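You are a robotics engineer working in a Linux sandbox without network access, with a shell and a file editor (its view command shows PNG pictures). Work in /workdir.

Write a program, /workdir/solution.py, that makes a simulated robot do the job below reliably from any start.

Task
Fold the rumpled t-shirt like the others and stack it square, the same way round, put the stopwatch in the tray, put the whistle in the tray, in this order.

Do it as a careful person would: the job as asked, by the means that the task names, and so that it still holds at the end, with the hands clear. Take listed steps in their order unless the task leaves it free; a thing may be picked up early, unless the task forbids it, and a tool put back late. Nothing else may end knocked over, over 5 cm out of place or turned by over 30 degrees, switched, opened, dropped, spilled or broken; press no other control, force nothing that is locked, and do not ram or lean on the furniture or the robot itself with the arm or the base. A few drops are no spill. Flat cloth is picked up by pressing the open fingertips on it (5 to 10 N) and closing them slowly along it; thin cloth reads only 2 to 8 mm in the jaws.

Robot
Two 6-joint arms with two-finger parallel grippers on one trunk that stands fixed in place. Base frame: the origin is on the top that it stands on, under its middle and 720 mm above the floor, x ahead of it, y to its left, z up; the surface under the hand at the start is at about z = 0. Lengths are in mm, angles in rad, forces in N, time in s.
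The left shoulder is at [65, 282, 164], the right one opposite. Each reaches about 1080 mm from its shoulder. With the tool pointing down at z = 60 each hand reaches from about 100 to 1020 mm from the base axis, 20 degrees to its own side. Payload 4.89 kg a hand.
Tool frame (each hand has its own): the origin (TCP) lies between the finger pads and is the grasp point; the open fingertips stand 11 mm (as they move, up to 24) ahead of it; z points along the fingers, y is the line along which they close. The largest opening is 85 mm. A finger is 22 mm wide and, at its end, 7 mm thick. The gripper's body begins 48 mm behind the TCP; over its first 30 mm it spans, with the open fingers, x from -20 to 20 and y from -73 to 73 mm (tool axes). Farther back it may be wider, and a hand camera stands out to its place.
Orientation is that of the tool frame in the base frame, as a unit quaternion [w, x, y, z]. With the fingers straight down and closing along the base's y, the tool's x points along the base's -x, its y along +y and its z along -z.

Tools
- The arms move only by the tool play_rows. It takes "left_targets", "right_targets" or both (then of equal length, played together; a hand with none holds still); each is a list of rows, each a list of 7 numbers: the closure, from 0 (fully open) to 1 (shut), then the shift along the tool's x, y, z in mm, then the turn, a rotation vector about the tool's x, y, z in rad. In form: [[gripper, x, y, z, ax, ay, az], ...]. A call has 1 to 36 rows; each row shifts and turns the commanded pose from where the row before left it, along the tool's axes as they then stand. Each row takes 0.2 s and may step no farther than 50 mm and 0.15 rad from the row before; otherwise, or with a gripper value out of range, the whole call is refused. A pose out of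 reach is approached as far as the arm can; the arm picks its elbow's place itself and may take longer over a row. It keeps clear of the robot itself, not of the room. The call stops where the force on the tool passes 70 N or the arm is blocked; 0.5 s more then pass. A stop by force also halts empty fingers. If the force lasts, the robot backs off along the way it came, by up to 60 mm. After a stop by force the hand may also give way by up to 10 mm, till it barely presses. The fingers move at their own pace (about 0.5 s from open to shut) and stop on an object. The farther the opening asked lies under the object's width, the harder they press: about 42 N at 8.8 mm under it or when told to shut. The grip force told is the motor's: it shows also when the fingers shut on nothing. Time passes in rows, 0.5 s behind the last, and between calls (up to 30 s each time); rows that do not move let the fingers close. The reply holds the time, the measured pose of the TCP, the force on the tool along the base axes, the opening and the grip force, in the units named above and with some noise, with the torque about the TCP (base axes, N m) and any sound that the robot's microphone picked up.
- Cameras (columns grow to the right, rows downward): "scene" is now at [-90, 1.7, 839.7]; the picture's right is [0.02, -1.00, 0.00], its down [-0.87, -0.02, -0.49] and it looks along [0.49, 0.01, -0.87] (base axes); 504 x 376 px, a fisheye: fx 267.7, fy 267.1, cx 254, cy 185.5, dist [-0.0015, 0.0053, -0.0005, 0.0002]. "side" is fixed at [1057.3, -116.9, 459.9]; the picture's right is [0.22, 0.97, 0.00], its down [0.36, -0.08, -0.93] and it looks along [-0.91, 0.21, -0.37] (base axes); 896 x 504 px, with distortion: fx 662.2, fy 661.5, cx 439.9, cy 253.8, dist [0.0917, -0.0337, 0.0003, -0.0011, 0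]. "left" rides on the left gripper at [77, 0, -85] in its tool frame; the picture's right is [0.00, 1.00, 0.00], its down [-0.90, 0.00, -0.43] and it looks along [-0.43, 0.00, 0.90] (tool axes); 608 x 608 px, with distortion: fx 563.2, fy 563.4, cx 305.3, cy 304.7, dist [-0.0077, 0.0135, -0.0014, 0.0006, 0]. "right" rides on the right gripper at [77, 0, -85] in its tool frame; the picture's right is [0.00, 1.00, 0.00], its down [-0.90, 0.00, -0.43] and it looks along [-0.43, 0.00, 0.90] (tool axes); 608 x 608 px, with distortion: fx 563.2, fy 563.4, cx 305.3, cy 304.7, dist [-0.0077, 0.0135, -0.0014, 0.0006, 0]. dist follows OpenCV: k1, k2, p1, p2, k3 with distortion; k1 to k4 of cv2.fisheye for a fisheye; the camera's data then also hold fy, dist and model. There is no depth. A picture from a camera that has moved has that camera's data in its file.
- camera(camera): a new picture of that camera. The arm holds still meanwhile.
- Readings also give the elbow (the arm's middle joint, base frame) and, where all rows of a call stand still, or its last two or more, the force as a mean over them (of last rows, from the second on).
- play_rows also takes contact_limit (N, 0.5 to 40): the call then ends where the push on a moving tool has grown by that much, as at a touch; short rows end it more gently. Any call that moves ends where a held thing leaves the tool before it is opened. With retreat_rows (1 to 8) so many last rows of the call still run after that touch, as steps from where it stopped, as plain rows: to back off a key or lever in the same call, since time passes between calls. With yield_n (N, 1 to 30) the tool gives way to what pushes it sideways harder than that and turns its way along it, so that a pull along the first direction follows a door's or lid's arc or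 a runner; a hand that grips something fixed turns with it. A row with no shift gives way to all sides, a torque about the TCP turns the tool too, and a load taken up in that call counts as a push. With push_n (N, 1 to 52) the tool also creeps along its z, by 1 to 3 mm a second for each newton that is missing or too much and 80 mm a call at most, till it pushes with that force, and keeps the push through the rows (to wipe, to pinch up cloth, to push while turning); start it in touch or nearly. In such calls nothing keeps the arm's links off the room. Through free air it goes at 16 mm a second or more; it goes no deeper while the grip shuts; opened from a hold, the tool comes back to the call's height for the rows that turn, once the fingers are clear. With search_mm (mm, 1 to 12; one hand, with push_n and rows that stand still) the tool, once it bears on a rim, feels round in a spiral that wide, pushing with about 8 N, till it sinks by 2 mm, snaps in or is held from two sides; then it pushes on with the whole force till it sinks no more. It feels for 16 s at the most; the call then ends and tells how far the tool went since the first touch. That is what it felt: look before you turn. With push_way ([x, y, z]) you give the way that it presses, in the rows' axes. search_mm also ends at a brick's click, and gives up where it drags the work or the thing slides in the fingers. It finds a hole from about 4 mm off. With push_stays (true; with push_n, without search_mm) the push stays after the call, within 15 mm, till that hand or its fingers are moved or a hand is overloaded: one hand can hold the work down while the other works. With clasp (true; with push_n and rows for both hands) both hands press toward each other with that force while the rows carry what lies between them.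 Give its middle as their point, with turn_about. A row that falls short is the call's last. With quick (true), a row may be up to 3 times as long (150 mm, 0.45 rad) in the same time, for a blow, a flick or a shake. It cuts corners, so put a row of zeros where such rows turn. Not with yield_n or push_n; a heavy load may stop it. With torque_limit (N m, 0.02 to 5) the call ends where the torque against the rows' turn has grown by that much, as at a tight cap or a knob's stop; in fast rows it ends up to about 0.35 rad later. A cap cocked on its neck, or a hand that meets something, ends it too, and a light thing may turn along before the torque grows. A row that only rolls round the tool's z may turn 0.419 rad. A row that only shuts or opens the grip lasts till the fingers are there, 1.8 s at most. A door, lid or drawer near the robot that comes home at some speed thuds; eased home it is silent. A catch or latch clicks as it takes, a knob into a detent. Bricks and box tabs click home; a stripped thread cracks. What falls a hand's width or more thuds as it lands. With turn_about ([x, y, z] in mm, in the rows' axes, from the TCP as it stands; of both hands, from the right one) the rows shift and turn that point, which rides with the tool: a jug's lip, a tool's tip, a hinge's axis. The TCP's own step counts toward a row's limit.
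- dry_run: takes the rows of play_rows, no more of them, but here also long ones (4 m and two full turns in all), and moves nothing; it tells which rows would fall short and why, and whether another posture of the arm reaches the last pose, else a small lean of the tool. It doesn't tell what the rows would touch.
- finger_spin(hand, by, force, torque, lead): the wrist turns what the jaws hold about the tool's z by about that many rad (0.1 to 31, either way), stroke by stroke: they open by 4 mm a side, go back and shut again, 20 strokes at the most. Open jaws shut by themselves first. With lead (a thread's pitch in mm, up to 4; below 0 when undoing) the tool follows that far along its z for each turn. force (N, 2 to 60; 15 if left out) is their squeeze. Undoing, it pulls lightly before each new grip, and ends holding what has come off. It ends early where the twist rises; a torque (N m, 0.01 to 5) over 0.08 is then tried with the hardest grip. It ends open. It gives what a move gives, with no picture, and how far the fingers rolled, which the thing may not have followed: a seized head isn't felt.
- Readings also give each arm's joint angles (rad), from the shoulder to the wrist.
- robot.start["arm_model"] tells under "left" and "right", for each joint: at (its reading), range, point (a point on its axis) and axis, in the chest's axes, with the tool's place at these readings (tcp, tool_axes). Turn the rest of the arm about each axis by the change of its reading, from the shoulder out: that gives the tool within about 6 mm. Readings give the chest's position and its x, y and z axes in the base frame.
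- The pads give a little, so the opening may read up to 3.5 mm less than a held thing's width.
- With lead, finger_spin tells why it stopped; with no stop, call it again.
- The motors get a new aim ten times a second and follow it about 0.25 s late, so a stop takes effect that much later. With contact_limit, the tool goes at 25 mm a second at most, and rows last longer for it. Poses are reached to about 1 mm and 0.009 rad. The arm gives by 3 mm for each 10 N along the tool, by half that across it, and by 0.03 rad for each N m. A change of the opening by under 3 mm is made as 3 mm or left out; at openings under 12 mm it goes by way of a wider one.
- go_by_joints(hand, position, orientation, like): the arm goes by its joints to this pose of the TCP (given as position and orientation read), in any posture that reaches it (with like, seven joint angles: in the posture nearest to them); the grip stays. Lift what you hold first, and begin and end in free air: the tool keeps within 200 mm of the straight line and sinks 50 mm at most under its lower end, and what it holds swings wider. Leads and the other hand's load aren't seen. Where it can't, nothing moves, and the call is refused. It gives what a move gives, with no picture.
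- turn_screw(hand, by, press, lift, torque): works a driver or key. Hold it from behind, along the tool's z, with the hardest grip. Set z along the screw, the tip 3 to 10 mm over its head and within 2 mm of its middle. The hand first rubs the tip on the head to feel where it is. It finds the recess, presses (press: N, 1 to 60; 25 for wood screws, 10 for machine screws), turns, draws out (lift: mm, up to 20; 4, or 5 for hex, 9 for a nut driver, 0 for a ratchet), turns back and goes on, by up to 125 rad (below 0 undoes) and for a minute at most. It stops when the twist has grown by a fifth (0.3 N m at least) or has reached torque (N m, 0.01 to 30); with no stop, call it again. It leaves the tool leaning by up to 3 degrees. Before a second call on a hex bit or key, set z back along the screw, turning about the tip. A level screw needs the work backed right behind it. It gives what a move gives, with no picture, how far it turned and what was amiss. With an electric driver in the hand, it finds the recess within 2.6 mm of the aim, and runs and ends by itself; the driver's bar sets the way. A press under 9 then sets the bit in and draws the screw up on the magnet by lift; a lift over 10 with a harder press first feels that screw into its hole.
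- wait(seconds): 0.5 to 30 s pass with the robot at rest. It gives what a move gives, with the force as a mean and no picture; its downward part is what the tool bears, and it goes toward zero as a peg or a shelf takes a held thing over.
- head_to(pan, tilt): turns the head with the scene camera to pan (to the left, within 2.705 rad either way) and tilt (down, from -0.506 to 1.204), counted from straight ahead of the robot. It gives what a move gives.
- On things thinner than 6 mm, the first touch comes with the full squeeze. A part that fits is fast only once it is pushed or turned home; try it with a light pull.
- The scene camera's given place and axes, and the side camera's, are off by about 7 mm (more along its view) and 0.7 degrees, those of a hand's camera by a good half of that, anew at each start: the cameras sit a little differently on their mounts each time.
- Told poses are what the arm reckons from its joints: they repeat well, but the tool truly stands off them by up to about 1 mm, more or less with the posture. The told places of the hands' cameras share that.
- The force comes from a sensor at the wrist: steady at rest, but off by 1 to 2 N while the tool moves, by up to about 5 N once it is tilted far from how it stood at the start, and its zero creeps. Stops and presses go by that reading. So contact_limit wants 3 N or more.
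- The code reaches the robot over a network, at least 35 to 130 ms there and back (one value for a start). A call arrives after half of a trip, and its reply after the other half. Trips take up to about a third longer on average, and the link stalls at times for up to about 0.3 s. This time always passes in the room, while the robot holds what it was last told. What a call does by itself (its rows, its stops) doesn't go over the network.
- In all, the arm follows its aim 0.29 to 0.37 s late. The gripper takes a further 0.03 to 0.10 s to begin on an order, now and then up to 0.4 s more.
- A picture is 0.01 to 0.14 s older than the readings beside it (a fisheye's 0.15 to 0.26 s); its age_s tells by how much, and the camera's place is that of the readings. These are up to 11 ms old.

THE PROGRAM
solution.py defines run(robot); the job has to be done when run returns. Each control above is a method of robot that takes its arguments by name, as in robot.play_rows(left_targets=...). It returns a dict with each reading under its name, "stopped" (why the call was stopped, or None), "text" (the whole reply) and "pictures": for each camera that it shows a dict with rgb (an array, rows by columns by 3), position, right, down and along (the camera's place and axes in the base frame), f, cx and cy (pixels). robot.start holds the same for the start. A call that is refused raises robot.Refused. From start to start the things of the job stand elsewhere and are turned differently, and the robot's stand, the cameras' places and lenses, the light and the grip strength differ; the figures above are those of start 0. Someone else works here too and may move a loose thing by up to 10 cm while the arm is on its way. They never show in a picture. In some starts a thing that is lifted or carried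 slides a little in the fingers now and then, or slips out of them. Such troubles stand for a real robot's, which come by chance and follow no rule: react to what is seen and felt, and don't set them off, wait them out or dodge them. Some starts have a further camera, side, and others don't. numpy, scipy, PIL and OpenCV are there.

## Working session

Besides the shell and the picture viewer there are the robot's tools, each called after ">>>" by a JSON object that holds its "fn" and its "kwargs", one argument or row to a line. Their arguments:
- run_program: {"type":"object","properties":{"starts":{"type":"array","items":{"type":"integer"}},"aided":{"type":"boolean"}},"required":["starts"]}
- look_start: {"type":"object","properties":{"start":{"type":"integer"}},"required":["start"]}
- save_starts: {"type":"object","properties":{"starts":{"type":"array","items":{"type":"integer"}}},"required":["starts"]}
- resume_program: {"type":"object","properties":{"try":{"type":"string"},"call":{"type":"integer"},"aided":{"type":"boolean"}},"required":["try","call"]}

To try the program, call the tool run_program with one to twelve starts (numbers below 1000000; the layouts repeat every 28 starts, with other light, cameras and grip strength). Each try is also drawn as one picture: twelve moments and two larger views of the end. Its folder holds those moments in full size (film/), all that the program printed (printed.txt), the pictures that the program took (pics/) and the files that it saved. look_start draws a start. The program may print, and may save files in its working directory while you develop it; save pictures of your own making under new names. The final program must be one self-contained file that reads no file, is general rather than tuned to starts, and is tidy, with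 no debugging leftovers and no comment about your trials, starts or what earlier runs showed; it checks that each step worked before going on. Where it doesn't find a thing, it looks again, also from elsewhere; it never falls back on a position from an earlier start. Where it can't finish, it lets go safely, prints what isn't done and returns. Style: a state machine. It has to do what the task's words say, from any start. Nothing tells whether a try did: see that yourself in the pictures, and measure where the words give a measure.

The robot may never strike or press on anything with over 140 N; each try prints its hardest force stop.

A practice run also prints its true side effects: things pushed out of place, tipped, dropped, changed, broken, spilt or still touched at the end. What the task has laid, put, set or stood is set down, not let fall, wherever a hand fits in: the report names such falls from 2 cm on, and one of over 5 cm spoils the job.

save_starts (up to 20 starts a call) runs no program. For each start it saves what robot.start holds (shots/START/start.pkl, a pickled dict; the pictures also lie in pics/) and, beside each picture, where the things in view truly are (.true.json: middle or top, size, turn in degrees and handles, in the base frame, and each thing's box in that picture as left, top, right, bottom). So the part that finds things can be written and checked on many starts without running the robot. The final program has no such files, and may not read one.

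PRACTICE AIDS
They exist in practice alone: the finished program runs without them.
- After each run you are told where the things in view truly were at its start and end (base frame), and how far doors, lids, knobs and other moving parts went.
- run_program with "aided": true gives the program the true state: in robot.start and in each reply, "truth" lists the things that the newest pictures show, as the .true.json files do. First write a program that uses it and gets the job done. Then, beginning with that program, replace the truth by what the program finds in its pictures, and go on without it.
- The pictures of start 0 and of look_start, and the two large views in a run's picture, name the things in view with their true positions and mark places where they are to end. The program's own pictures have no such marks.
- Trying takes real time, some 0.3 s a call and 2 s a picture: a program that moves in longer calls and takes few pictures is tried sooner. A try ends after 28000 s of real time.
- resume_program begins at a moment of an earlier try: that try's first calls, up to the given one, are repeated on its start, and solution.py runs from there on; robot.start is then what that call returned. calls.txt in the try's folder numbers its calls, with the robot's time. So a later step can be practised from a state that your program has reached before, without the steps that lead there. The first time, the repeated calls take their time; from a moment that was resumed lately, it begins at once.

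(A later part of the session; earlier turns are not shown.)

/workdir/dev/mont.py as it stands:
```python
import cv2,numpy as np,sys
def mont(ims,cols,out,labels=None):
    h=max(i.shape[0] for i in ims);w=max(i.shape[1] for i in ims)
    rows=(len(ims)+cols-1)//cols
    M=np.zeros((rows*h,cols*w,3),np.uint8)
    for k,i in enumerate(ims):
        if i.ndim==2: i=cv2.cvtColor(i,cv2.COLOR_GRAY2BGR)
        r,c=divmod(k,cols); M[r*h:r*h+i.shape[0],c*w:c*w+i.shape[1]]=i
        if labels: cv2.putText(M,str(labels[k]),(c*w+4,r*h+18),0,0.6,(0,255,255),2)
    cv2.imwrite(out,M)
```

```bash
cd /workdir && cat src/p5_job.py
```

```text
# ---------------------------------------------------------------- the job

TABLE_LOW, TABLE_HIGH = np.array([-70.0, -800.0]), np.array([700.0, 800.0])
PILE_TOP = 41.0
Item = namedtuple("Item", "name finder height width length")
ITEMS = (Item("stopwatch", find_stopwatch, 20.0, 46.0, 64.0), Item("whistle", find_whistle, 18.0, 20.0, 45.0))


def pair(centre, z, ahead, span, pitch=0.0, weight=1.0):
    """A station for two hands abreast, the first on the left as seen toward `ahead`."""
    aside = unit(ahead + 90) * span / 2
    return Station(at_height([centre + aside, centre - aside], z), ahead, pitch, weight)


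def and_off(stations):
    """The stations, and two more that take the fingers on past the last one and up."""
    tips, ahead, pitch, _ = stations[-1]
    return stations + [Station(tips + at_height(30 * unit(ahead), z), ahead, pitch, weight) for z, weight in ((16, 1), (64, 0.2))]


def abreast(points, toward):
    """The middle of two points, the heading square to their line that is nearest to `toward`, and their span."""
    return np.mean(points, 0), toward + wrap(heading(points[0] - points[1]) + 90 - toward, 180), norm(points[0] - points[1])


class Senses:
    """Takes the cameras where they can see, and finds things with them."""

    def __init__(self, robot, arms):
        self.robot, self.arms = robot, arms
        self.count = 0  #DEV

    def picture(self, camera):
        reply = self.robot.camera(camera=camera)
        picture = Picture(camera, reply["pictures"][camera], self.arms)
        self.count += 1  #DEV
        self.truth = reply.get("truth")  #DEV
        note("  picture", self.count, camera, np.round(picture.eye))  #DEV
        pickle.dump({"vars": vars(picture), "truth": self.truth}, open(f"p{self.count:03d}_{STATE[0]}_{camera}.pkl", "wb"))  #DEV
        return picture

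    def peek(self):  #DEV
        if "side" in self.robot.start["pictures"] or FORCE_SIDE:  #DEV
            try: self.picture("side")  #DEV
            except Exception: pass  #DEV
#DEV
    def overview(self):
        pan, tilt = self.arms.reading["head pan, tilt"]
        if abs(pan) > 0.05 or abs(tilt - 1.1) > 0.05:
            self.arms.reading = self.robot.head_to(pan=0.0, tilt=1.1)
        return TopView(TABLE_LOW, TABLE_HIGH, 3.0, 15).add(self.picture("scene"))

    def view(self, points, z, top=None, hands=HANDS):
        """A top view of the plane around the points by a hand's camera, or one more picture added to `top`."""
        points = at_height(points, z)
        plans = {hand: plan_view(hand, points, self.arms.posture(hand), top.eyes if top else ()) for hand in hands}
        hand = min(hands, key=lambda name: plans[name][1])
        if len(hands) == 1:
            self.arms.travel({hand: (*plans[hand][0], WIDE)}, alone=True)
        else:
            self.arms.send(hand, (*plans[hand][0], WIDE), points=points)
        low, high = points.min(0)[:2], points.max(0)[:2]
        margin, step = (150, 1.0) if (high - low).max() < 240 else (300, 2.0)
        return (top or TopView(low - margin, high + margin, step, z)).add(self.picture(hand))

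    def sightings(self, finder, z, hint, side):
        """Places where a thing may be: where it last was, where the head sees it, where a hand's camera does."""
        if hint is not None:
            yield hint
        thing = finder(self.overview())
        if thing:
            yield thing.centre
        for x, y in ((380, 480), (330, 180), (220, -30), (200, 280), (220, 640), (500, 200), (430, -250), (430, -600)):
            thing = finder(self.view(rectangle((x, y * side), 0, 330, 380), z))
            if thing:
                yield thing.centre

    def locate(self, name, finder, size, z, hint=None, side=1):
        """A thing as seen whole and from close by."""
        for place in self.sightings(finder, z, hint, side):
            top = None
            for _ in range(3):
                top = self.view(rectangle(place, 0, size, size), z, top)
                thing = finder(top)
                if thing is None:
                    break
                near = norm(thing.centre - place) < 60
                if near and len(thing.cut_off()) < 0.08 * len(thing.outline):
                    note("  found", name, thing.centre, thing.angle, thing.length, thing.width)  #DEV
                    return thing
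                place, top = thing.centre, top if near else None
        raise Setback(f"the {name} wasn't found")


class Cloth:
    """Pinching, stretching and letting go of cloth."""

    def __init__(self, arms):
        self.arms = arms

    def plan(self, stations, holding=None):
        t0 = time.process_time()  #DEV
        way = plan_way(stations, self.arms.rolls(), holding or {})
        note("  plan", way.grips, "spare", float(way.spare), "cost", way.cost, "cpu", time.process_time() - t0)  #DEV
        return way

    def pinch(self, way, station, gap, only=None):
        """Presses the open fingertips on the cloth at the way's first station and closes them along it."""
        arms = self.arms
        if way.spare < -20:
            raise Setback("the arms have no room to take the shirt there")
        tips = {hand: tip for (hand, _), tip in zip(way.grips, station.tips) if only in (None, hand)}

        def at(height, width):
            frames = {hand: way.poses[0][hand][1] for hand in tips}
            return {hand: (tool_place(tips[hand] + height * UP, frame, width), frame, width) for hand, frame in frames.items()}

        if len(way.grips) == 1:
            (hand, aim), = at(85, gap).items()
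            arms.send(hand, aim, [poses[hand] for poses in way.poses])
        else:
            arms.travel(at(60, gap), alone=bool(only))
        unloaded = {hand: arms.force(hand)[2] for hand in tips}
        arms.move(at(14, gap), at(5, gap), at(0, gap))
        for _ in range(4):
            missing = {hand: 7.5 - arms.force(hand)[2] + unloaded[hand] for hand in tips}
            if max(map(abs, missing.values())) < 3.5:
                break
            tips = {hand: tips[hand] - np.clip(0.35 * missing[hand], -8, 3) * UP for hand in tips}
            arms.move(at(0, gap))
        arms.move(*(at(0.4 * k, gap * (1 - k / 5)) for k in range(1, 6)), at(2.5, 0), at(3, 0))
        self.check_hold(tips)

    def check_hold(self, hands):
        if min(self.arms.opening(hand) for hand in hands) < 0.8:
            raise Setback("a hand has no cloth in it")

    def carry(self, poses, **pace):
        self.arms.carry(poses, **pace)
        self.check_hold(poses[0])

    def stretch(self, way, ahead, most):
        """Draws the hands apart till the cloth between them begins to pull; tells by how much."""
        hands, apart = [hand for hand, _ in way.grips], at_height(unit(ahead + 90), 0)
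        pulls = []
        for drawn in range(0, int(most) + 1, 20):
            if drawn:
                self.arms.move({**self.arms.shifted(hands[:1], 10 * apart), **self.arms.shifted(hands[1:], -10 * apart)})
            self.check_hold(hands)
            pulls.append((self.arms.force(hands[1]) - self.arms.force(hands[0])) @ apart / 2)
            if pulls[-1] > min(pulls) + 1.1:
                break
        note("  stretch", drawn, np.array(pulls))  #DEV
        return drawn

    def release(self, way):
        """Opens a little and draws the fingers off the cloth, through the way's last two stations."""
        laid, off, up = ({hand: (*pose, 26.0) for hand, pose in poses.items()} for poses in way.poses[-3:])
        self.arms.move(*({hand: blend(laid[hand], off[hand], share) for hand in laid} for share in (0.15, 0.3)), off, up)


class Job:
    """A state machine: each state does one step, checks it and names the state that follows."""

    def __init__(self, robot):
        self.arms = Arms(robot)
        self.senses = Senses(robot, self.arms)
        self.cloth = Cloth(self.arms)
        self.pile = self.shirt = self.shirt_area = None
        self.side, self.lane = -1, 0.0
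        self.near, self.far = 280.0, 650.0

    # -------- finding the shirt

    def survey(self):
        self.pile = self.senses.locate("pile", find_pile, 300, 30)
        top = self.senses.overview()
        heap = self.loose_cloth(top)
        if heap is None:
            raise Setback("the shirt wasn't found")
        self.side = 1 if heap.centre[1] > self.pile.centre[1] else -1
        things = [self.pile] + [finder(top) for finder in (find_tray, find_stopwatch, find_whistle)]
        points = np.vstack([thing.outline for thing in things if thing and self.side * (thing.centre - heap.centre)[1] < 0])
        self.lane = self.side * (np.max(self.side * points[points[:, 0] > 215, 1], initial=-270) + 40 + SHIRT_LENGTH / 2)
        self.shirt_area = rectangle(heap.centre, heap.angle, heap.length + 40, heap.width + 40)
        note("  lane", self.lane)  #DEV
        return "inspect"

    def loose_cloth(self, top):
        off_pile = top.distance_to(top.inside(self.pile.outline)) > 14
        blobs = top.blobs(morph(top.blue() & off_pile, cv2.MORPH_OPEN, 5 / top.step), 6000)
        return blobs[0] if blobs else None

    def look_at_shirt(self, z=5):
        top = self.senses.view(self.shirt_area, z)
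        blob = self.loose_cloth(top)
        if blob is None:
            raise Setback("the shirt isn't where it was")
        for _ in range(2):
            hidden = blob.cut_off()
            if len(hidden) * top.step < 25:
                break
            self.senses.view(rectangle((hidden.min(0) + hidden.max(0)) / 2, 0, *(np.ptp(hidden, axis=0) + 200)), z, top)
            blob = self.loose_cloth(top)
        self.shirt_area = rectangle(blob.centre, blob.angle, blob.length + 30, blob.width + 30)
        self.shirt = Shirt(blob)
        draw(self.shirt, self.senses)  #DEV
        return self.shirt

    def inspect(self):
        shirt = self.look_at_shirt()
        if shirt.blob.area < 60000 or shirt.match < (0.15 if shirt.logo else 0.25):
            return "hang_out"
        far = 1 if shirt.placement.axes[1, 0] > 0 else -1
        flat = [shirt.flatness((down, far * across)) for down, across in ((20, 30), (60, 130), (330, 175), (465, 110))]
        note("  flat", np.array(flat))  #DEV
        return "tuck_far" if shirt.logo and min(flat) > 0.7 and abs(shirt.placement.axes[1, 0]) > 0.7 else "spread"

    # -------- opening it out

    def hang_out(self):
        """Hangs the shirt by its outermost tip, takes the lowest corner too, and lays it down between the two."""
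        blob, cloth = self.shirt.blob, self.cloth
        middle = blob.points.mean(0)
        outermost = blob.outline[np.argmax(norm(blob.outline - middle))]
        outward = heading(outermost - middle)
        tip, across = blob.tip(outermost, unit(outward)), wrap(outward + 90, 180)
        first, index = ("left", 0) if self.side > 0 else ("right", 1)
        x, y = (self.near + self.far) / 2, self.lane - self.side * 220
        end = (x, y + self.side * 430, 170)
        stations = [Station([(*tip, 0)], across, 0, UPRIGHT), Station([(*middle, 260)], across * 0.6)]
        stations += [Station([tips], 0) for tips in ((x, y, 660), (x, y, 580), (x, y + self.side * 215, 375), end)]
        way = cloth.plan(stations, {0: (first,)})
        cloth.pinch(way, stations[0], 70)
        cloth.carry(way.poses[1:3], speed=48, sway=2)
        self.senses.peek()  #DEV
        cloth.carry(way.poses[3:])

        tail = self.loose_cloth(self.senses.view(rectangle((x, y + self.side * 80), 0, 220, 280), 8, hands=[OTHER[first]]))
        if tail is None:
            raise Setback("the shirt's end didn't come down on the table")
        tip = tail.tip((x, y), np.array([0, -self.side]), 300)
        stations = [Station([end, (*tip, 0)][::self.side], 0, 0, UPRIGHT), pair(np.array([x - 40, self.lane]), 270, 0, 400),
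                    pair(np.array([self.near, self.lane]), 390, 0, 400)]
        way = cloth.plan(stations + self.laying(self.far - 20, 0, 330, 480), {index: way.grips[0]})
        cloth.pinch(way, stations[0], 50, only=OTHER[first])
        cloth.carry(way.poses[1:len(stations)])
        span = 390 + cloth.stretch(way, 0, 140)
        self.lay(way, self.far - 20, 0, 330, span)
        return "inspect"

    def laying(self, end, ahead, depth, span, pitch=0.0):
        """Stations that lay hanging cloth down along the lane's x, the hands ending at x = `end`."""
        return and_off([pair(np.array([end, self.lane]) - back * unit(ahead), z, ahead, span, pitch, weight) for back, z, weight
                        in ((depth + 10, depth + 10, 0.3), (depth / 2, depth / 2, 0.5), (22, 22, 2), (0, 8, 4))])

    def lay(self, way, end, ahead, depth, span, pitch=0.0):
        self.senses.peek()  #DEV
        way = self.cloth.plan(self.laying(end, ahead, depth, span, pitch), dict(enumerate(way.grips)))
        self.cloth.carry(way.poses[:-2], speed=36, sway=3)
        self.senses.peek()  #DEV
        self.cloth.release(way)
        self.shirt_area = rectangle(np.array([end, self.lane]) - unit(ahead) * (depth / 2 - 10), 0, depth + 70, max(span, 480) + 70)

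    def lift(self, points, toward, ahead, end, depth, span, gap):
        """Stations from a pinch at two points to the cloth hanging where its laying begins."""
        centre, start, apart = abreast(points, toward)
        goal, turn = np.array([end, self.lane]) - (depth + 20) * unit(ahead), wrap(ahead - start)
        return [pair(centre, 0, start, apart, 0, UPRIGHT)] + [
            pair(centre + (goal - centre) * share, (depth + 40) * rise, start + turn * share, apart + (span - apart) * rise, 0, 0.3)
            for share, rise in ((0.15, 0.3), (0.45, 0.65), (0.75, 0.9), (1, 1))]

    def spread(self):
        """Hangs the shirt by the shoulder and the hem's corner of one side and lays it out, chest up."""
        shirt, cloth = self.shirt, self.cloth
        side = max((1, -1), key=lambda s: sum(shirt.flatness((down, s * across), 90) for down, across in ((54, 147), (330, 175), (465, 175))))
        corner = shirt.placement.world((SHIRT_LENGTH, side * HALF_BODY))
        points = [shirt.end_of_line(side * 140, False), shirt.blob.tip(corner, unit(shirt.placement.angle + side * 35))]
        toward = shirt.placement.angle + side * (90 if shirt.logo else -90)
        options = []
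        for ahead, end, dislike in ((180, self.near, 0), (0, self.far + 20, 25)):
            if abs(wrap(ahead - toward)) < 125:
                stations = self.lift(points, toward, ahead, end, 410, 350, 45)
                way = cloth.plan(stations + self.laying(end, ahead, 410, 400))
                options.append((way.cost + dislike, way, stations, ahead, end))
        _, way, stations, ahead, end = min(options, key=lambda option: option[0])
        note("  spread", np.array(points), "toward", toward, "ahead", ahead)  #DEV
        cloth.pinch(way, stations[0], 45)
        cloth.carry(way.poses[1:len(stations)])
        self.lay(way, end, ahead, 410, 350 + cloth.stretch(way, ahead, 100))
        return "inspect"

    # -------- folding it

    def tuck_far(self):
        """Hangs the shirt by the far fold line and lays it down with that side and sleeve underneath."""
        shirt, cloth = self.shirt, self.cloth
        side = 1 if shirt.placement.axes[1, 0] > 0 else -1
        points = [shirt.end_of_line(side * FOLD, at_hem) for at_hem in (False, True)]
        span, depth = norm(points[0] - points[1]) + 22, FOLD + HALF_SPREAD - 10
        stations = self.lift(points, 0, 0, self.far - 10, depth, span, 36)
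        way = cloth.plan(stations + self.laying(self.far - 10, 0, depth, span, -30))
        note("  tuck", np.array(points))  #DEV
        cloth.pinch(way, stations[0], 32)
        cloth.carry(way.poses[1:len(stations)])
        self.lay(way, self.far - 10, 0, depth, span, -30)
        self.look_at_shirt()
        return "tuck_near"

    def tuck_near(self):
        """Peels the shirt up by the near fold line till that sleeve hangs, and lays it back on the sleeve."""
        shirt, cloth = self.shirt, self.cloth
        side = -1 if shirt.placement.axes[1, 0] > 0 else 1
        points = [shirt.end_of_line(side * FOLD, at_hem) for at_hem in (False, True)]
        centre, ahead, span = abreast(points, 180)
        stations = [pair(centre, 0, ahead, span, 0, UPRIGHT)]
        stations += [pair(centre - back * unit(ahead), z, ahead, span + taut, pitch, weight) for back, z, taut, pitch, weight in
                     ((80, 100, 15, 0, 1), (190, 195, 22, 0, 1), (95, 100, 22, -15, 1), (25, 24, 22, -30, 2), (2, 10, 8, -30, 4))]
        way = cloth.plan(and_off(stations))
        note("  tuck", np.array(points))  #DEV
        cloth.pinch(way, stations[0], 32)
        cloth.carry(way.poses[1:3], speed=34, sway=3)
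        self.senses.peek()  #DEV
        cloth.carry(way.poses[3:-2], speed=28, sway=2)
        self.senses.peek()  #DEV
        cloth.release(way)
        self.shirt_area = rectangle(centre - FOLD * unit(ahead), ahead, 300, 540)
        self.look_at_shirt(8)
        return "stack"

    def stack(self):
        """Hangs the folded strip by its middle and lays it on the pile, the hem's half underneath."""
        shirt, cloth, pile = self.shirt, self.cloth, self.pile
        blob = shirt.blob
        start = shirt.placement.angle + wrap(blob.angle - shirt.placement.angle, 180)
        centre, span = blob.centre + 4 * unit(start), blob.width - 50
        turn, hang = wrap(pile.angle - start), pile.centre - 130 * unit(pile.angle)
        stations = [pair(centre, 2, start, span, 0, UPRIGHT)]
        stations += [pair(centre + (hang - centre) * share, z, start + turn * turned, span + 8, 0, 0.5)
                     for share, turned, z in ((0.02, 0, 130), (0.12, 0.2, 290), (0.55, 0.65, 305), (1, 1, 300))]
        stations += [pair(pile.centre + far * unit(pile.angle), PILE_TOP + z, pile.angle, span + 8, pitch, weight)
                     for far, z, pitch, weight in ((-130, 230, 0, 0.5), (0, 112, -15, 1), (90, 28, -40, 2), (112, 16, -40, 4))]
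        way = cloth.plan(and_off(stations))
        cloth.pinch(way, stations[0], 44)
        cloth.carry(way.poses[1:5], speed=36, sway=4)
        self.senses.peek()  #DEV
        cloth.carry(way.poses[5:-2], speed=26, sway=2)
        self.senses.peek()  #DEV
        cloth.release(way)
        self.senses.view(rectangle(pile.centre, pile.angle, 320, 300), 55)
        note("  TRUTH", [t for t in self.senses.truth or [] if "shirt" in t["name"]])  #DEV
        self.senses.peek()  #DEV
        return "done"


def run(robot):
    job = Job(robot)
    state = "survey"
    for _ in range(14):
        STATE[0] = state  #DEV
        note("STATE", state, job.arms.reading["time"])  #DEV
        if state == "done":
            break
        try:
            state = getattr(job, state)()
        except Setback as setback:
            note("SETBACK", setback)  #DEV
            break
#DEV
#DEV
STATE = [""]  #DEV
FORCE_SIDE = False  #DEV
def draw(shirt, senses):  #DEV
    top = shirt.blob.top  #DEV
    im = np.ascontiguousarray(np.clip(top.rgb[..., ::-1] * 1.25, 0, 255).astype(np.uint8))  #DEV
    cv2.polylines(im, [top.cells(shirt.placement.world(PATTERN))], True, (0, 255, 0) if shirt.logo else (0, 0, 255))  #DEV
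    c = top.cells(shirt.blob.centre)  #DEV
    im = cv2.getRectSubPix(im, (280, 320), (float(c[0]), float(c[1])))  #DEV
    cv2.imwrite(f"d{senses.count:03d}_{STATE[0]}.png", im.transpose(1, 0, 2)[::-1, ::-1])  #DEV
    t = [t for t in senses.truth or [] if "rumpled" in t["name"]]  #DEV
    note("  SHIRT area", int(shirt.blob.area), "box", shirt.blob.centre, shirt.blob.length, shirt.blob.width, "match", shirt.match, "logo", bool(shirt.logo), shirt.placement.origin, shirt.placement.angle, *[(x["neck"], x["top_z"], x["lies_open"]) for x in t])  #DEV
```

```bash
cd /workdir && cat dev/build.py dev/fake.py dev/v.py dev/off.py /tmp/a.py /tmp/b.py; ls runs; ls runs/012_start3; cat runs/012_start3/log.txt | cut -c1-260
```

```text
import sys,glob,re
# build.py [final] [extra.py]
final='final' in sys.argv
s=''.join(open(f).read() for f in sorted(glob.glob('/workdir/src/p*.py')))
open('/workdir/dev/sol.py','w').write(s)
if final:
    s=''.join(l for l in s.splitlines(True) if '#DEV' not in l)
for a in sys.argv[1:]:
    if a.endswith('.py'): s+='\n'+open(a).read()
open('/workdir/solution.py','w').write(s.rstrip()+'\n')
compile(s,'s','exec'); print(len(s.splitlines()),'lines')
"""A kinematic stand-in for the robot, to catch slips of the pen offline."""
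import sys; sys.path.insert(0,'/workdir/dev')
from sol import *
import sol
class Fake:
    class Refused(Exception): pass
    def __init__(s,start):
        s.start=pickle.load(open(f'/workdir/shots/{start}/start.pkl','rb')); s.r=dict(s.start); s.r['stopped']=None; s.r['text']=''
        s.scene=Picture('scene',s.start['pictures']['scene'],Arms(s)); s.worst=200
    def play_rows(s,**k):
        r=dict(s.r); P={}
        n=len(k.get('left_targets') or k['right_targets']); assert n<=36
        for h in HANDS:
            p=np.array(r[h+'_position']); w,x,y,z=r[h+'_orientation']; R=Rotation.from_quat([x,y,z,w]); P[h]=[]
            for row in k.get(h+'_targets',[[None,0,0,0,0,0,0]]*n):
                assert norm(row[1:4])<=50 and norm(row[4:])<=0.15,row
                p=p+R.apply(row[1:4]); R=R*Rotation.from_rotvec(row[4:]); P[h].append((p,R.as_matrix()))
                if row[0] is not None: r[h+'_opening']=max(4,85*(1-row[0]))
            x,y,z,w=R.as_quat(); r[h+'_position']=p; r[h+'_orientation']=[w,x,y,z]
            low=p[2]-tool_place(np.zeros(3),R.as_matrix(),r[h+'_opening'])[2]
            r[h+'_contact_force']=[0,0,max(0,(2-low)*3.3)]
        a,b=(Postures(h,[x[0] for x in P[h]],[x[1] for x in P[h]]) for h in HANDS)
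        w=[a.spare.min(),b.spare.min(),a.gaps_along(b).min()]
        if min(w)<0: note('   TIGHT',np.array(w))
        r['time']=round(r['time']+0.2*n+0.7,1); s.r=r; return r
    def head_to(s,pan,tilt):
        s.r=dict(s.r); s.r['head pan, tilt']=[pan,tilt]; return s.r
    def camera(s,camera):
        d=dict(s.start['pictures'][camera])
        if camera in HANDS:
            w,x,y,z=s.r[camera+'_orientation']; M=Rotation.from_quat([x,y,z,w]).as_matrix()
            d['position']=np.array(s.r[camera+'_position'])+M@CAMERA_PLACE; A=CAMERA_AXES@M.T
            d['right'],d['down'],d['along']=A
            u,v=np.meshgrid(np.arange(608),np.arange(608))
            ray=np.stack([(u-d['cx'])/d['f'],(v-d['cy'])/d['f'],u*0+1],-1)@A
            pts=d['position']+ray*((15-d['position'][2])/np.minimum(ray[...,2:],-.01))
            d['rgb']=cv2.remap(s.scene.rgb,s.scene.project(pts)[0],None,1)
        return {**s.r,'pictures':{camera:d}}
def fake_shirt(job,place,clip=(-999,999)):
    top=TopView((0,-900),(900,900),2.0,5); top.seen[:]=True; top.rgb[:]=WOOD
    q=place.pattern(top.grid[...,:2]); m=top.inside(place.world(PATTERN))&(q[...,1]>clip[0])&(q[...,1]<clip[1])
    top.rgb[m]=(30,65,125); d=norm(q-GEAR); top.rgb[(d>20)&(d<35)]=200; top.rgb[(abs(q[...,0]-190)<8)&(abs(q[...,1])<48)]=200
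    job.shirt=Shirt(top.blobs(top.blue(),6000)[0]); return job.shirt
if __name__=='__main__':
    import os; os.makedirs('/tmp/f',exist_ok=True); os.chdir('/tmp/f'); os.system('rm -f *')
    for st in sys.argv[1:]:
        note('=====',st)
        j=Job(Fake(int(st)))
        def go(s):
            STATE[0]=s; note('STATE',s,j.arms.reading['time']); note(' ->',getattr(j,s)())
        def pretend(c,a,clip=(-999,999)):
            def f(z=5):
                j.senses.view(j.shirt_area,z); return fake_shirt(j,Placement.putting((232,0),np.array(c),a),clip)
            j.look_at_shirt=f
        try:
            go('survey'); go('inspect'); go('hang_out')
            pretend((535,j.lane-10),53); go('inspect'); go('spread')
            pretend((j.near+130,j.lane),90); go('inspect')
            pretend((j.far-108,j.lane),90,(-108,999)); go('tuck_far')
            pretend((j.far-108,j.lane),90,(-108,108)); go('tuck_near'); go('stack')
        except Setback as e: note('SETBACK',e)
"""v.py RUNPREFIX PATTERN [H] [starts]: montage of dev pictures, one row a start (wrapped)"""
import sys,glob,os,pickle,cv2,numpy as np
sys.path.insert(0,'/workdir/dev')
from mont import mont
run,pat=sys.argv[1:3]; H=int(sys.argv[3]) if len(sys.argv)>3 else 300
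only=sys.argv[4].split(',') if len(sys.argv)>4 else None
ims=[]
for d in sorted(glob.glob(f'/workdir/runs/{run}*'),key=lambda x:(x[:17],int(x.split('start')[1]))):
    st=d.split('start')[1]
    if only and st not in only: continue
    fs=sorted({f for p in pat.split(',') for f in glob.glob(d+'/'+p)},key=lambda f:os.path.basename(f)[1:])
    for f in fs:
        if f.endswith('pkl'):
            im=pickle.load(open(f,'rb'))['vars']['rgb'][...,::-1]
            if im.shape[1]>800: im=im[:,int(os.environ.get('X0',0)):int(os.environ.get('X1',700))]
            im=np.clip(im*(125/max(60,im.mean()*1.15)),0,255).astype(np.uint8)
        else: im=cv2.imread(f)
        im=np.ascontiguousarray(cv2.resize(im,(int(im.shape[1]*H/im.shape[0]),H),interpolation=cv2.INTER_AREA))
        cv2.putText(im,st+' '+os.path.basename(f)[1:-4][:14],(3,13),0,0.45,(0,255,255),1); ims.append(im)
rows=[[]]
for im in ims:
    if sum(i.shape[1] for i in rows[-1])+im.shape[1]>int(os.environ.get('W',1800)): rows.append([])
    rows[-1].append(im)
mont([np.hstack(x) for x in rows],1,'/workdir/v/a.png'); print(len(ims))
import sys,glob; sys.path.insert(0,'/workdir/dev')
from sol import *
from mont import mont
def pic(run,n):
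    f=glob.glob(f'/workdir/runs/{run}/p{n:03d}*')[0]; d=pickle.load(open(f,'rb'))
    p=Picture.__new__(Picture); vars(p).update(d['vars']); p.truth={t['name'][:4]:t for t in (d['truth'] or [])[::-1]}; return p
def img(top): return np.ascontiguousarray(np.clip(top.rgb[...,::-1]*1.3,0,255).astype(np.uint8))
def up(im): return np.ascontiguousarray(im.transpose(1,0,2)[::-1,::-1])
import sys; sys.path.insert(0,'/workdir/dev')
from sol import *
import json,glob
class R: pass
for s in range(28):
    r=R(); r.start=pickle.load(open(f'shots/{s}/start.pkl','rb'))
    T={}
    for f in glob.glob(f'/workdir/shots/{s}/pics/*.true.json'):
        for t in json.load(open(f))['things']:
            n=t['name']
            if n=='folded team t-shirt' and t['centre'][2]<20: continue
            if 'centre' in t: T[n[:4]]=t
    a=Arms(r); t0=time.time()
    top=TopView((-100,-850),(760,850),3,15).add(Picture('scene',r.start['pictures']['scene'],a))
    out=[]
    for k,f in (('fold',find_pile),('tray',find_tray),('stop',find_stopwatch),('whis',find_whistle)):
        b=f(top)
        if b is None: out.append(k+' NONE')
        else: out.append(f"{k} {np.round(b.centre-T[k]['centre'][:2]) if k in T else '?'} {b.length:.0f}x{b.width:.0f}"+(f" a{wrap(b.angle+90-T[k]['yaw']):.0f}" if k=='fold' and k in T else ''))
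    print(s,*out,[int(b.area/1000) for b in top.blobs(top.blue(),3000)],round(time.time()-t0,2),sep=' | ')
for h in HANDS:
    p=a.posture(h); print(p.joints,r.start[h+'_joint angles'],pose_of_joints(h,p.joints[0])[0]-p.places, np.abs(pose_of_joints(h,p.joints[0])[1]-p.frames).max())
    pic=r.start['pictures'][h]; print(np.array([pic['right'],pic['down'],pic['along']])@p.frames[0])
    print([np.round(x[0]) for x in a.resting_aims(h)])
import sys; sys.path.insert(0,'/workdir/dev')
from off import *
ims=[]
for run,n in (('012_start3',19),('012_start3',22),('012_start3',15),('012_start12',18)):
    p=pic(run,n); t=p.truth['rump']; c=np.array(t['centre'][:2])
    top=TopView(c-(250,270),c+(250,270),1.3,4).add(p); s=Shirt(top.blobs(top.blue(),3e4)[0]); im=img(top)
    K=np.array(t['own_corners']+[t['neck']])
    for k in K: cv2.circle(im,tuple(map(int,top.cells(k))),3,(0,0,255))
    poly=cv2.approxPolyDP(s.blob.outline.astype(np.float32),4,True)[:,0]
    pl=Placement(K[4,:2],heading((K[0]+K[1])[:2]/2-K[4,:2]) if n!=22 else 90)
    print(run,n,'axis',round(pl.angle,1),'fit',round(s.placement.angle,1),'logo',round(s.logo.angle,1),np.round(pl.pattern(s.logo.centre)),'truth',np.round(pl.pattern(K[:4,:2])).astype(int).tolist()); print('  ',np.round(pl.pattern(poly)).astype(int).tolist())
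    cv2.polylines(im,[top.cells(s.placement.world(PATTERN))],True,(0,255,0)); ims.append(up(im))
mont(ims,4,'v/a.png')
003_start0
004_start0
004_start18
004_start3
004_start8
005_start0
006_start0
006_start1
006_start4
006_start5
006_start6
006_start9
007_start0
008_start0
009_start0
010_start0
011_start0
012_start0
012_start1
012_start12
012_start21
012_start23
012_start3
012_start7
012_start8
calls.txt
d004_inspect.png
d009_inspect.png
d012_inspect.png
d015_inspect.png
d019_inspect.png
d022_tuck_far.png
d025_tuck_near.png
film
film.png
log.txt
p001_survey_scene.pkl
p002_survey_right.pkl
p003_survey_scene.pkl
p004_inspect_right.pkl
p005_hang_out_side.pkl
p006_hang_out_left.pkl
p007_hang_out_side.pkl
p008_hang_out_side.pkl
p009_inspect_right.pkl
p010_spread_side.pkl
p011_spread_side.pkl
p012_inspect_right.pkl
p013_spread_side.pkl
p014_spread_side.pkl
p015_inspect_right.pkl
p016_spread_side.pkl
p017_spread_side.pkl
p018_inspect_right.pkl
p019_inspect_right.pkl
p020_tuck_far_side.pkl
p021_tuck_far_side.pkl
p022_tuck_far_right.pkl
p023_tuck_near_side.pkl
p024_tuck_near_side.pkl
p025_tuck_near_right.pkl
p026_stack_side.pkl
p027_stack_side.pkl
p028_stack_left.pkl
p029_stack_side.pkl
pics
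printed.txt
solution.py
STATE survey 0.0
  picture 1 scene [-93.0, 0.0, 837.0]
  rows 8 t 4.0 | l [176.0, 780.0, 306.0] [-0.1, 0.3, 0.0] 85.1 | r [565.0, 231.0, 335.0] [-1.0, -0.5, -0.9] 85.1
  picture 2 right [548.0, 260.0, 444.0]
  found pile [524.79, 261.82] 2.16 241.3 215.17
  picture 3 scene [-93.0, 0.0, 837.0]
  lane -119.5
STATE inspect 4.0
  rows 10 t 7.5 | l [176.0, 780.0, 306.0] [-0.2, -0.4, 0.0] 85.1 | r [405.0, -149.0, 229.0] [0.1, 0.7, -1.2] 85.1
  picture 4 right [371.0, -149.0, 339.0]
  SHIRT area 38700 box [360.37, -159.2] 240.71 230.72 match 0.2 logo False [320.9, -348.25] 118.72 ([315.0, -197.0, 2.0], 80.0, 0.21)
STATE hang_out 7.5
  plan (('right', 1),) spare 23.05 cost 4.16 cpu 0.01
  rows 11 t 10.9 | l [176.0, 780.0, 306.0] [0.0, 0.0, 0.2] 85.1 | r [373.0, -298.0, 103.0] [0.1, -0.2, 0.0] 70.0
  rows 4 t 12.4 | r [373.0, -298.0, 18.0] [-0.6, -0.3, 0.4] 70.0
  rows 1 t 13.4 | r [373.0, -298.0, 18.0] [-1.5, 0.8, 9.0] 71.3
  rows 7 t 20.8 | r [373.0, -300.0, 26.0] [0.0, -0.3, 0.8] 2.6
  rows 18 t 25.2 | r [454.0, 90.0, 685.0] [-1.1, -0.1, -0.4] 2.6
  picture 5 side [563.0, -618.0, 476.0]
  rows 21 t 30.3 | r [466.0, -330.0, 194.0] [-0.2, 0.2, -0.5] 2.6
  rows 22 t 35.5 | l [465.0, -13.0, 246.0] [0.2, -0.6, -0.3] 85.1 | r [466.0, -330.0, 194.0] [-0.5, 0.4, -0.5] 2.6
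  picture 6 left [465.0, 21.0, 355.0]
  plan (('left', 1), ('right', 1)) spare 77.82 cost 0.12 cpu 0.22
  rows 5 t 37.8 | l [527.0, 84.0, 80.0] [0.1, -0.2, 0.9] 50.5 | r [466.0, -330.0, 194.0] [-0.1, 0.4, -0.2] 2.6
  rows 3 t 39.1 | l [527.0, 84.0, 23.0] [-1.3, -0.1, 6.3] 50.8
  rows 7 t 41.8 | l [527.0, 84.0, 27.0] [-0.1, -1.9, 1.1] 4.3
  rows 16 t 45.7 | l [280.0, 81.0, 413.0] [0.3, -1.1, -0.5] 4.3 | r [280.0, -319.0, 414.0] [-0.3, 0.8, -0.9] 2.6
  rows 1 t 46.7 | l [280.0, 90.0, 413.0] [0.5, -1.1, -0.6] 4.3 | r [280.0, -330.0, 414.0] [0.0, 0.8, -0.1] 2.6
  rows 1 t 47.7 | l [280.0, 101.0, 413.0] [0.2, -1.3, -0.2] 4.3 | r [280.0, -339.0, 414.0] [-0.2, 0.3, -0.2] 2.6
  rows 1 t 48.7 | l [280.0, 111.0, 413.0] [0.2, -0.9, 0.5] 4.3 | r [280.0, -350.0, 414.0] [0.0, 1.1, -0.3] 2.6
  rows 1 t 49.6 | l [280.0, 120.0, 413.0] [0.7, -1.5, -0.3] 4.3 | r [280.0, -359.0, 413.0] [-0.3, 0.7, -0.2] 2.6
  rows 1 t 50.6 | l [280.0, 130.0, 414.0] [0.4, -1.3, 0.2] 4.3 | r [280.0, -370.0, 414.0] [0.3, 0.8, -0.7] 2.6
  rows 1 t 51.6 | l [280.0, 140.0, 413.0] [0.4, -1.2, -0.1] 4.3 | r [280.0, -379.0, 414.0] [-0.1, 1.2, -0.5] 2.6
  rows 1 t 52.6 | l [280.0, 151.0, 413.0] [0.1, -2.1, 0.3] 4.3 | r [280.0, -389.0, 414.0] [0.0, 1.5, -0.4] 2.6
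  stretch 140 [0.95, 0.95, 0.8, 1.0, 1.1, 1.05, 1.2, 1.8]
  picture 7 side [563.0, -618.0, 476.0]
  plan (('left', 1), ('right', 1)) spare 72.72 cost 0.02 cpu 0.08
  rows 17 t 57.0 | l [630.0, 146.0, 32.0] [-0.4, -0.8, 0.8] 4.3 | r [630.0, -384.0, 33.0] [-0.8, 0.9, 0.2] 2.6
  picture 8 side [563.0, -618.0, 476.0]
  rows 4 t 58.7 | l [660.0, 146.0, 96.0] [0.6, -0.4, 0.5] 26.4 | r [660.0, -384.0, 96.0] [0.3, 0.1, -0.6] 25.7
STATE inspect 58.7
  rows 11 t 61.7 | l [460.0, 156.0, 257.0] [0.5, -0.6, -0.2] 26.4 | r [474.0, -152.0, 509.0] [-0.8, -0.8, 0.4] 84.8
  picture 9 right [473.0, -120.0, 618.0]
  SHIRT area 103924 box [511.5, -108.66] 548.25 277.34 match 0.31 logo True [405.1, -199.38] 28.46 ([428.0, -193.0, 2.0], 32.0, 0.56)
  flat [1.0, 1.0, 0.0, 0.0]
STATE spread 61.7
  plan (('right', 1), ('left', 0)) spare 30.94 cost 3.2 cpu 0.97
  plan (('left', 1), ('right', 1)) spare 17.9 cost 2.0 cpu 0.95
  spread [[394.95, -49.77], [645.67, 145.21]] toward 118.46 ahead 180
  rows 16 t 68.0 | l [645.0, 145.0, 82.0] [-0.4, -0.1, 0.5] 45.2 | r [395.0, -50.0, 83.0] [-0.2, 0.1, -0.1] 44.9
  rows 3 t 70.0 | l [646.0, 147.0, 34.0] [-7.0, 3.9, 30.4] 50.8 | r [395.0, -50.0, 25.0] [-0.9, -0.3, 6.6] 45.2
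  rows 1 t 71.0 | l [646.0, 146.0, 35.0] [-1.9, 0.4, 15.0] 47.5 | r [396.0, -50.0, 25.0] [-1.6, -0.9, 8.0] 45.5
  rows 1 t 72.0 | l [646.0, 146.0, 36.0] [1.5, -0.2, 9.6] 46.5 | r [396.0, -50.0, 25.0] [-0.9, -1.1, 7.8] 45.5
  rows 7 t 79.8 | l [645.0, 145.0, 37.0] [0.1, 0.0, -0.1] 3.6 | r [396.0, -50.0, 28.0] [-1.1, -0.4, 3.1] 4.0
  rows 19 t 84.4 | l [704.0, 56.0, 475.0] [-0.9, -0.6, 0.0] 3.3 | r [709.0, -295.0, 474.0] [-0.5, 0.8, -1.0] 3.6
  rows 1 t 85.3 | l [703.0, 65.0, 475.0] [-0.2, -2.5, 0.4] 3.3 | r [709.0, -304.0, 475.0] [-0.1, 1.4, 0.0] 3.6
  stretch 20 [0.7, 1.95]
  picture 10 side [563.0, -618.0, 476.0]
  plan (('right', 1), ('left', 0)) spare 20.67 cost 1.38 cpu 0.07
  rows 20 t 90.3 | l [280.0, 65.0, 34.0] [2.5, -0.7, 6.0] 3.3 | r [280.0, -299.0, 33.0] [0.3, 2.1, 0.6] 3.6
  picture 11 side [563.0, -618.0, 476.0]
  rows 6 t 92.4 | l [249.0, 66.0, 96.0] [0.3, -0.8, 0.0] 26.4 | r [256.0, -304.0, 97.0] [-0.3, -0.1, -1.0] 25.7
STATE inspect 92.4
  rows 12 t 95.6 | l [460.0, 156.0, 257.0] [0.2, -0.7, 0.6] 26.4 | r [410.0, -196.0, 601.0] [-0.9, 0.9, -0.3] 85.1
  picture 12 right [399.0, -247.0, 702.0]
  SHIRT area 147348 box [465.84, -125.68] 470.41 427.16 match 0.6 logo True [396.93, -363.17] 83.56 ([399.0, -340.0, 2.0], 39.0, 0.78)
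  flat [1.0, 1.0, 1.0, 0.65]
STATE spread 95.6
  plan (('left', 1), ('right', 0)) spare 54.94 cost 0.26 cpu 0.9
  spread [[539.74, -315.72], [536.62, 83.28]] toward -6.44 ahead 0
  rows 13 t 100.4 | l [536.0, 84.0, 82.0] [0.2, 0.6, 0.5] 45.2 | r [539.0, -315.0, 83.0] [-0.1, 0.1, -0.1] 45.2
  rows 3 t 101.7 | l [537.0, 83.0, 23.0] [-0.3, 0.2, 3.5] 45.5 | r [540.0, -315.0, 24.0] [-1.9, 0.3, 4.6] 45.5
  rows 1 t 102.7 | l [537.0, 83.0, 23.0] [-0.8, 0.7, 8.0] 45.9 | r [540.0, -315.0, 24.0] [-2.0, 0.1, 5.5] 45.5
  rows 7 t 105.9 | l [537.0, 83.0, 26.0] [-1.0, 0.2, 3.6] 2.6 | r [540.0, -315.0, 27.0] [-0.9, -0.3, 1.4] 3.6
  rows 18 t 110.3 | l [240.0, 56.0, 474.0] [0.5, 0.0, 0.7] 2.6 | r [239.0, -294.0, 474.0] [-0.4, -0.1, -0.3] 3.6
  rows 1 t 111.3 | l [239.0, 65.0, 473.0] [0.0, -1.2, 0.3] 2.6 | r [239.0, -304.0, 474.0] [-0.4, 0.7, -0.8] 3.6
  rows 1 t 112.3 | l [239.0, 75.0, 474.0] [-0.1, -1.0, -0.3] 2.6 | r [239.0, -314.0, 474.0] [-0.4, 0.3, -0.7] 3.6
  rows 1 t 113.3 | l [240.0, 85.0, 474.0] [0.2, -0.8, -0.3] 2.6 | r [239.0, -324.0, 474.0] [-0.2, 0.6, -0.8] 3.6
  rows 1 t 114.2 | l [239.0, 95.0, 474.0] [0.1, -1.2, 0.1] 2.6 | r [239.0, -334.0, 474.0] [-0.7, 1.0, -0.4] 3.6
  stretch 80 [-0.05, 0.95, 0.65, 0.7, 1.1]
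  picture 13 side [563.0, -618.0, 476.0]
  plan (('left', 1), ('right', 0)) spare 48.35 cost 0.01 cpu 0.07
  rows 20 t 119.2 | l [670.0, 96.0, 32.0] [-0.7, -0.5, 0.7] 2.6 | r [670.0, -334.0, 32.0] [-0.8, 0.7, 0.1] 3.6
  picture 14 side [563.0, -618.0, 476.0]
  rows 4 t 120.9 | l [700.0, 96.0, 96.0] [0.1, -0.3, -0.9] 25.7 | r [700.0, -334.0, 96.0] [-0.1, 0.2, -0.5] 25.7
STATE inspect 120.9
  rows 14 t 125.5 | l [460.0, 156.0, 257.0] [0.9, -0.7, 0.5] 25.7 | r [412.0, -196.0, 601.0] [-0.5, 1.0, -0.4] 84.8
  picture 15 right [400.0, -248.0, 703.0]
  SHIRT area 157984 box [496.0, -141.5] 500.0 420.0 match 0.6 logo True [563.93, -380.85] 95.03 ([552.0, -377.0, 2.0], 25.0, 0.84)
  flat [1.0, 0.46, 1.0, 1.0]
STATE spread 125.5
  plan (('right', 1), ('left', 0)) spare 30.94 cost 2.62 cpu 1.03
  spread [[415.55, -335.6], [390.42, 60.74]] toward 185.03 ahead 180
  rows 13 t 130.4 | l [390.0, 60.0, 82.0] [0.6, -0.4, 0.5] 44.9 | r [416.0, -335.0, 82.0] [-0.2, 0.0, 0.0] 44.9
  rows 3 t 131.8 | l [391.0, 61.0, 24.0] [-0.5, 0.6, 6.2] 45.2 | r [416.0, -335.0, 24.0] [-1.0, -0.1, 5.0] 44.9
  rows 7 t 135.7 | l [390.0, 61.0, 27.0] [0.4, -0.5, 1.6] 3.6 | r [416.0, -335.0, 28.0] [0.2, 0.1, 0.0] 3.3
  rows 18 t 140.0 | l [704.0, 56.0, 475.0] [-0.4, -0.5, 0.5] 3.6 | r [709.0, -294.0, 475.0] [-0.8, 0.3, -0.9] 3.3
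  rows 1 t 141.0 | l [703.0, 65.0, 474.0] [-0.7, -1.3, 0.4] 3.6 | r [709.0, -304.0, 475.0] [-0.5, 0.5, -0.5] 3.3
  rows 1 t 142.0 | l [703.0, 76.0, 475.0] [0.1, -1.1, 0.3] 3.6 | r [709.0, -314.0, 475.0] [-0.4, 0.2, -0.7] 3.3
  rows 1 t 143.0 | l [703.0, 85.0, 475.0] [-0.5, -1.3, 0.4] 3.6 | r [709.0, -324.0, 475.0] [-0.4, -0.1, -0.8] 3.3
  rows 1 t 143.9 | l [703.0, 96.0, 475.0] [-0.4, -1.7, 0.8] 3.6 | r [709.0, -334.0, 475.0] [-0.8, 1.2, -0.8] 3.3
  rows 1 t 144.9 | l [703.0, 104.0, 474.0] [-0.3, -3.3, 0.1] 3.6 | r [709.0, -343.0, 475.0] [-1.2, 3.1, -0.5] 3.3
  stretch 100 [0.4, 0.9, 0.65, 0.6, 1.45, 3.2]
  picture 16 side [563.0, -618.0, 476.0]
  plan (('right', 1), ('left', 0)) spare 30.41 cost 2.13 cpu 0.07
  rows 20 t 149.9 | l [280.0, 105.0, 32.0] [0.7, -3.2, 1.1] 3.6 | r [286.0, -344.0, 33.0] [-0.2, 3.2, -0.3] 3.3
  picture 17 side [563.0, -618.0, 476.0]
  rows 5 t 151.9 | l [250.0, 106.0, 96.0] [-0.3, 0.2, -0.6] 25.7 | r [256.0, -344.0, 97.0] [-0.5, 0.6, -1.0] 26.4
STATE inspect 151.9
  rows 12 t 155.2 | l [460.0, 156.0, 258.0] [-0.3, 0.3, 0.0] 25.7 | r [410.0, -196.0, 602.0] [-0.7, 1.2, -0.2] 84.8
  picture 18 right [399.0, -248.0, 703.0]
  rows 11 t 158.5 | l [513.0, 264.0, 258.0] [-0.3, -0.7, 0.3] 25.7 | r [241.0, 80.0, 240.0] [-0.6, 1.1, -0.8] 84.8
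  picture 19 right [240.0, 47.0, 350.0]
  SHIRT area 163632 box [454.81, -151.81] 503.19 426.11 match 0.62 logo True [384.64, -394.32] 84.68 ([393.0, -386.0, 2.0], 29.0, 0.87)
  flat [1.0, 1.0, 1.0, 1.0]
STATE tuck_far 158.5
  plan (('left', 1), ('right', 0)) spare 46.26 cost 1.1 cpu 1.0
  tuck [[498.12, -365.88], [511.88, 67.4]]
  rows 13 t 163.3 | l [512.0, 68.0, 84.0] [-0.4, -0.9, 0.6] 31.7 | r [498.0, -365.0, 85.0] [-0.6, 0.1, -0.3] 32.3
  rows 3 t 164.6 | l [512.0, 68.0, 26.0] [-1.0, 0.5, 5.5] 31.7 | r [498.0, -365.0, 26.0] [-1.0, 0.3, 2.6] 32.3
  rows 1 t 165.6 | l [512.0, 68.0, 26.0] [-1.7, 0.7, 8.0] 32.0 | r [498.0, -365.0, 25.0] [-2.1, 0.7, 7.3] 32.7
  rows 7 t 173.4 | l [512.0, 68.0, 27.0] [0.4, 0.1, 3.5] 5.0 | r [498.0, -366.0, 27.0] [-0.5, 0.3, 1.1] 4.0
  rows 16 t 177.5 | l [259.0, 108.0, 432.0] [0.2, -1.7, -0.5] 4.3 | r [252.0, -346.0, 432.0] [-0.5, 1.6, -0.9] 4.0
  picture 20 side [563.0, -618.0, 476.0]
  plan (('left', 1), ('right', 0)) spare 76.32 cost 0.09 cpu 0.09
  rows 21 t 182.9 | l [652.0, 109.0, 32.0] [0.1, -0.8, 0.5] 4.3 | r [652.0, -347.0, 33.0] [-0.6, 2.1, -1.7] 4.0
  picture 21 side [563.0, -618.0, 476.0]
  rows 4 t 184.6 | l [682.0, 109.0, 96.0] [1.2, 0.5, -0.2] 26.4 | r [682.0, -347.0, 97.0] [-0.4, 0.7, -1.4] 26.1
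  rows 13 t 188.0 | l [460.0, 156.0, 256.0] [0.5, 0.2, 0.1] 26.4 | r [405.0, -191.0, 575.0] [-0.6, 1.3, -0.4] 84.8
  picture 22 right [393.0, -243.0, 677.0]
  SHIRT area 144220 box [473.42, -123.03] 504.33 373.54 match 0.47 logo True [555.39, -368.78] 91.07 ([542.0, -363.0, 2.0], 23.0, 0.75)
STATE tuck_near 188.0
  plan (('right', 1), ('left', 0)) spare 33.11 cost 2.43 cpu 0.74
  tuck [[446.37, -334.33], [439.75, 99.08]]
  rows 12 t 192.3 | l [440.0, 100.0, 83.0] [0.2, -0.8, 0.4] 32.3 | r [446.0, -334.0, 84.0] [-0.7, 0.2, -0.6] 32.3
  rows 3 t 193.7 | l [440.0, 99.0, 26.0] [-0.9, 0.4, 8.3] 32.7 | r [447.0, -334.0, 25.0] [-2.0, 0.2, 5.2] 32.3
  rows 7 t 201.1 | l [440.0, 99.0, 27.0] [-0.7, -0.6, 3.5] 5.3 | r [447.0, -334.0, 27.0] [-0.1, 0.1, 0.8] 3.6
  rows 10 t 203.9 | l [630.0, 113.0, 218.0] [0.1, -2.1, -0.2] 5.0 | r [636.0, -342.0, 219.0] [-0.5, 1.4, -0.9] 3.3
  picture 23 side [563.0, -618.0, 476.0]
  rows 11 t 207.0 | l [430.0, 104.0, 34.0] [0.2, -1.2, 1.4] 3.6 | r [442.0, -338.0, 35.0] [-0.7, 0.2, 0.4] 3.3
  picture 24 side [563.0, -618.0, 476.0]
  rows 4 t 209.6 | l [400.0, 103.0, 98.0] [-0.3, -1.4, 0.4] 26.4 | r [414.0, -338.0, 99.0] [-0.6, 1.0, -0.2] 26.4
  rows 10 t 212.5 | l [383.0, 65.0, 256.0] [-0.3, -0.2, 0.2] 26.4 | r [551.0, -82.0, 424.0] [-0.8, 1.5, -1.2] 85.1
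  picture 25 right [550.0, -115.0, 533.0]
  SHIRT area 104956 box [541.94, -127.24] 500.0 224.0 match 0.19 logo True [517.92, -364.74] 77.18 ([535.0, -364.0, 2.0], 26.0, 0.56)
STATE stack 212.5
  plan (('left', 1), ('right', 0)) spare 17.88 cost 7.29 cpu 0.98
  rows 12 t 217.9 | l [451.0, -123.0, 85.0] [-0.2, -0.3, 1.3] 44.6 | r [634.0, -122.0, 87.0] [-0.1, 0.3, -0.9] 44.6
  rows 3 t 219.3 | l [451.0, -123.0, 26.0] [0.1, -0.6, 6.1] 44.6 | r [633.0, -122.0, 27.0] [-0.6, 0.5, 0.5] 44.6
  rows 1 t 220.3 | l [451.0, -123.0, 26.0] [0.9, -0.6, 8.0] 44.9 | r [634.0, -122.0, 26.0] [-1.0, 0.2, 3.2] 44.6
  rows 7 t 222.8 | l [451.0, -123.0, 29.0] [0.4, -0.2, 3.8] 5.9 | r [634.0, -122.0, 30.0] [0.0, -0.5, 1.3] 5.9
  rows 23 t 228.4 | l [392.0, 348.0, 323.0] [0.2, -0.5, 0.2] 5.3 | r [398.0, 167.0, 325.0] [-0.3, -0.4, -0.7] 5.6
  picture 26 side [563.0, -618.0, 476.0]
  rows 16 t 233.4 | l [650.0, 358.0, 78.0] [0.6, 0.2, 0.7] 5.0 | r [651.0, 167.0, 84.0] [-0.7, -0.4, -1.6] 5.3
  picture 27 side [563.0, -618.0, 476.0]
  rows 6 t 235.5 | l [681.0, 360.0, 142.0] [0.6, 0.0, -0.2] 26.1 | r [676.0, 172.0, 149.0] [-0.1, -0.5, -0.6] 26.4
  rows 9 t 238.1 | l [541.0, 234.0, 374.0] [0.7, -0.5, -0.2] 85.1 | r [382.0, -64.0, 258.0] [-0.2, 0.2, -0.2] 26.4
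  picture 28 left [525.0, 264.0, 483.0]
  TRUTH [{'name': 'rumpled team t-shirt', 'centre': [540.0, 263.0, 52.0], 'corners': [[649.0, 156.0, 62.0], [642.0, 373.0, 62.0], [423.0, 357.0, 78.0], [439.0, 133.0, 21.0]], 'top_z': 84.0, 'own_corners': [[439.0, 144.0, 19.0], [455.0, 363.0, 55.0], [463.0, 29
  picture 29 side [563.0, -618.0, 476.0]
STATE done 238.1
```

```bash
cd /workdir && python3 dev/v.py 012_start3 'p019*,p022*,p025*,p026*,p027*,p028*,p029*' 420; tail -3 runs/012_start3/log.txt; cat runs/012_start3/printed.txt; cat shots/3/pics/000_scene.true.json | head -120
```

```text
7
  TRUTH [{'name': 'rumpled team t-shirt', 'centre': [540.0, 263.0, 52.0], 'corners': [[649.0, 156.0, 62.0], [642.0, 373.0, 62.0], [423.0, 357.0, 78.0], [439.0, 133.0, 21.0]], 'top_z': 84.0, 'own_corners': [[439.0, 144.0, 19.0], [455.0, 363.0, 55.0], [463.0, 298.0, 47.0], [490.0, 243.0, 51.0]], 'lies_open': 0.33, 'neck': [411.0, 255.0, 43.0]}, {'name': 'folded team t-shirt', 'centre': [528.0, 266.0, 31.0], 'size': [215.0, 244.0, 21.0], 'yaw': 91.0, 'tilt': 0, 'foot_top_z': [21.0, 41.0]}, {'name': 'folded team t-shirt', 'centre': [520.0, 253.0, 10.0], 'size': [215.0, 244.0, 21.0], 'yaw': 89.0, 'tilt': 0, 'foot_top_z': [-2.0, 22.0]}]
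  picture 29 side [563.0, -618.0, 476.0]
STATE done 238.1
{"time_s": 0.0, "things": [{"name": "rumpled team t-shirt", "centre": [352.0, -155.0, 26.0], "corners": [[473.0, -112.0, 5.0], [334.0, -23.0, 30.0], [240.0, -200.0, 3.0], [377.0, -303.0, 8.0]], "top_z": 80.0, "own_corners": [[405.0, -128.0, 6.0], [382.0, -177.0, 2.0], [339.0, -123.0, 1.0], [365.0, -301.0, 7.0]], "lies_open": 0.21, "neck": [315.0, -197.0, 2.0], "box": [309, 175, 383, 239]}, {"name": "stopwatch", "centre": [95.0, 99.0, 10.0], "size": [46.0, 64.0, 20.0], "yaw": 172.0, "tilt": 0, "foot_top_z": [0.0, 20.0], "box": [241, 241, 264, 261]}, {"name": "match tray", "top": [246.0, 340.0, 4.0], "size": [154.0, 109.0], "yaw": 88.0}, {"name": "whistle", "centre": [397.0, 486.0, 9.0], "size": [45.0, 22.0, 18.0], "yaw": -125.0, "tilt": 0, "foot_top_z": [0.0, 18.0], "box": [182, 142, 192, 152]}, {"name": "folded team t-shirt", "centre": [526.0, 261.0, 31.0], "size": [215.0, 244.0, 21.0], "yaw": 93.0, "tilt": 0, "foot_top_z": [21.0, 41.0], "box": [219, 109, 281, 164]}, {"name": "folded team t-shirt", "centre": [517.0, 256.0, 10.0], "size": [215.0, 244.0, 21.0], "yaw": 90.0, "tilt": 0, "foot_top_z": [-2.0, 22.0], "box": [219, 125, 282, 169]}]}
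```

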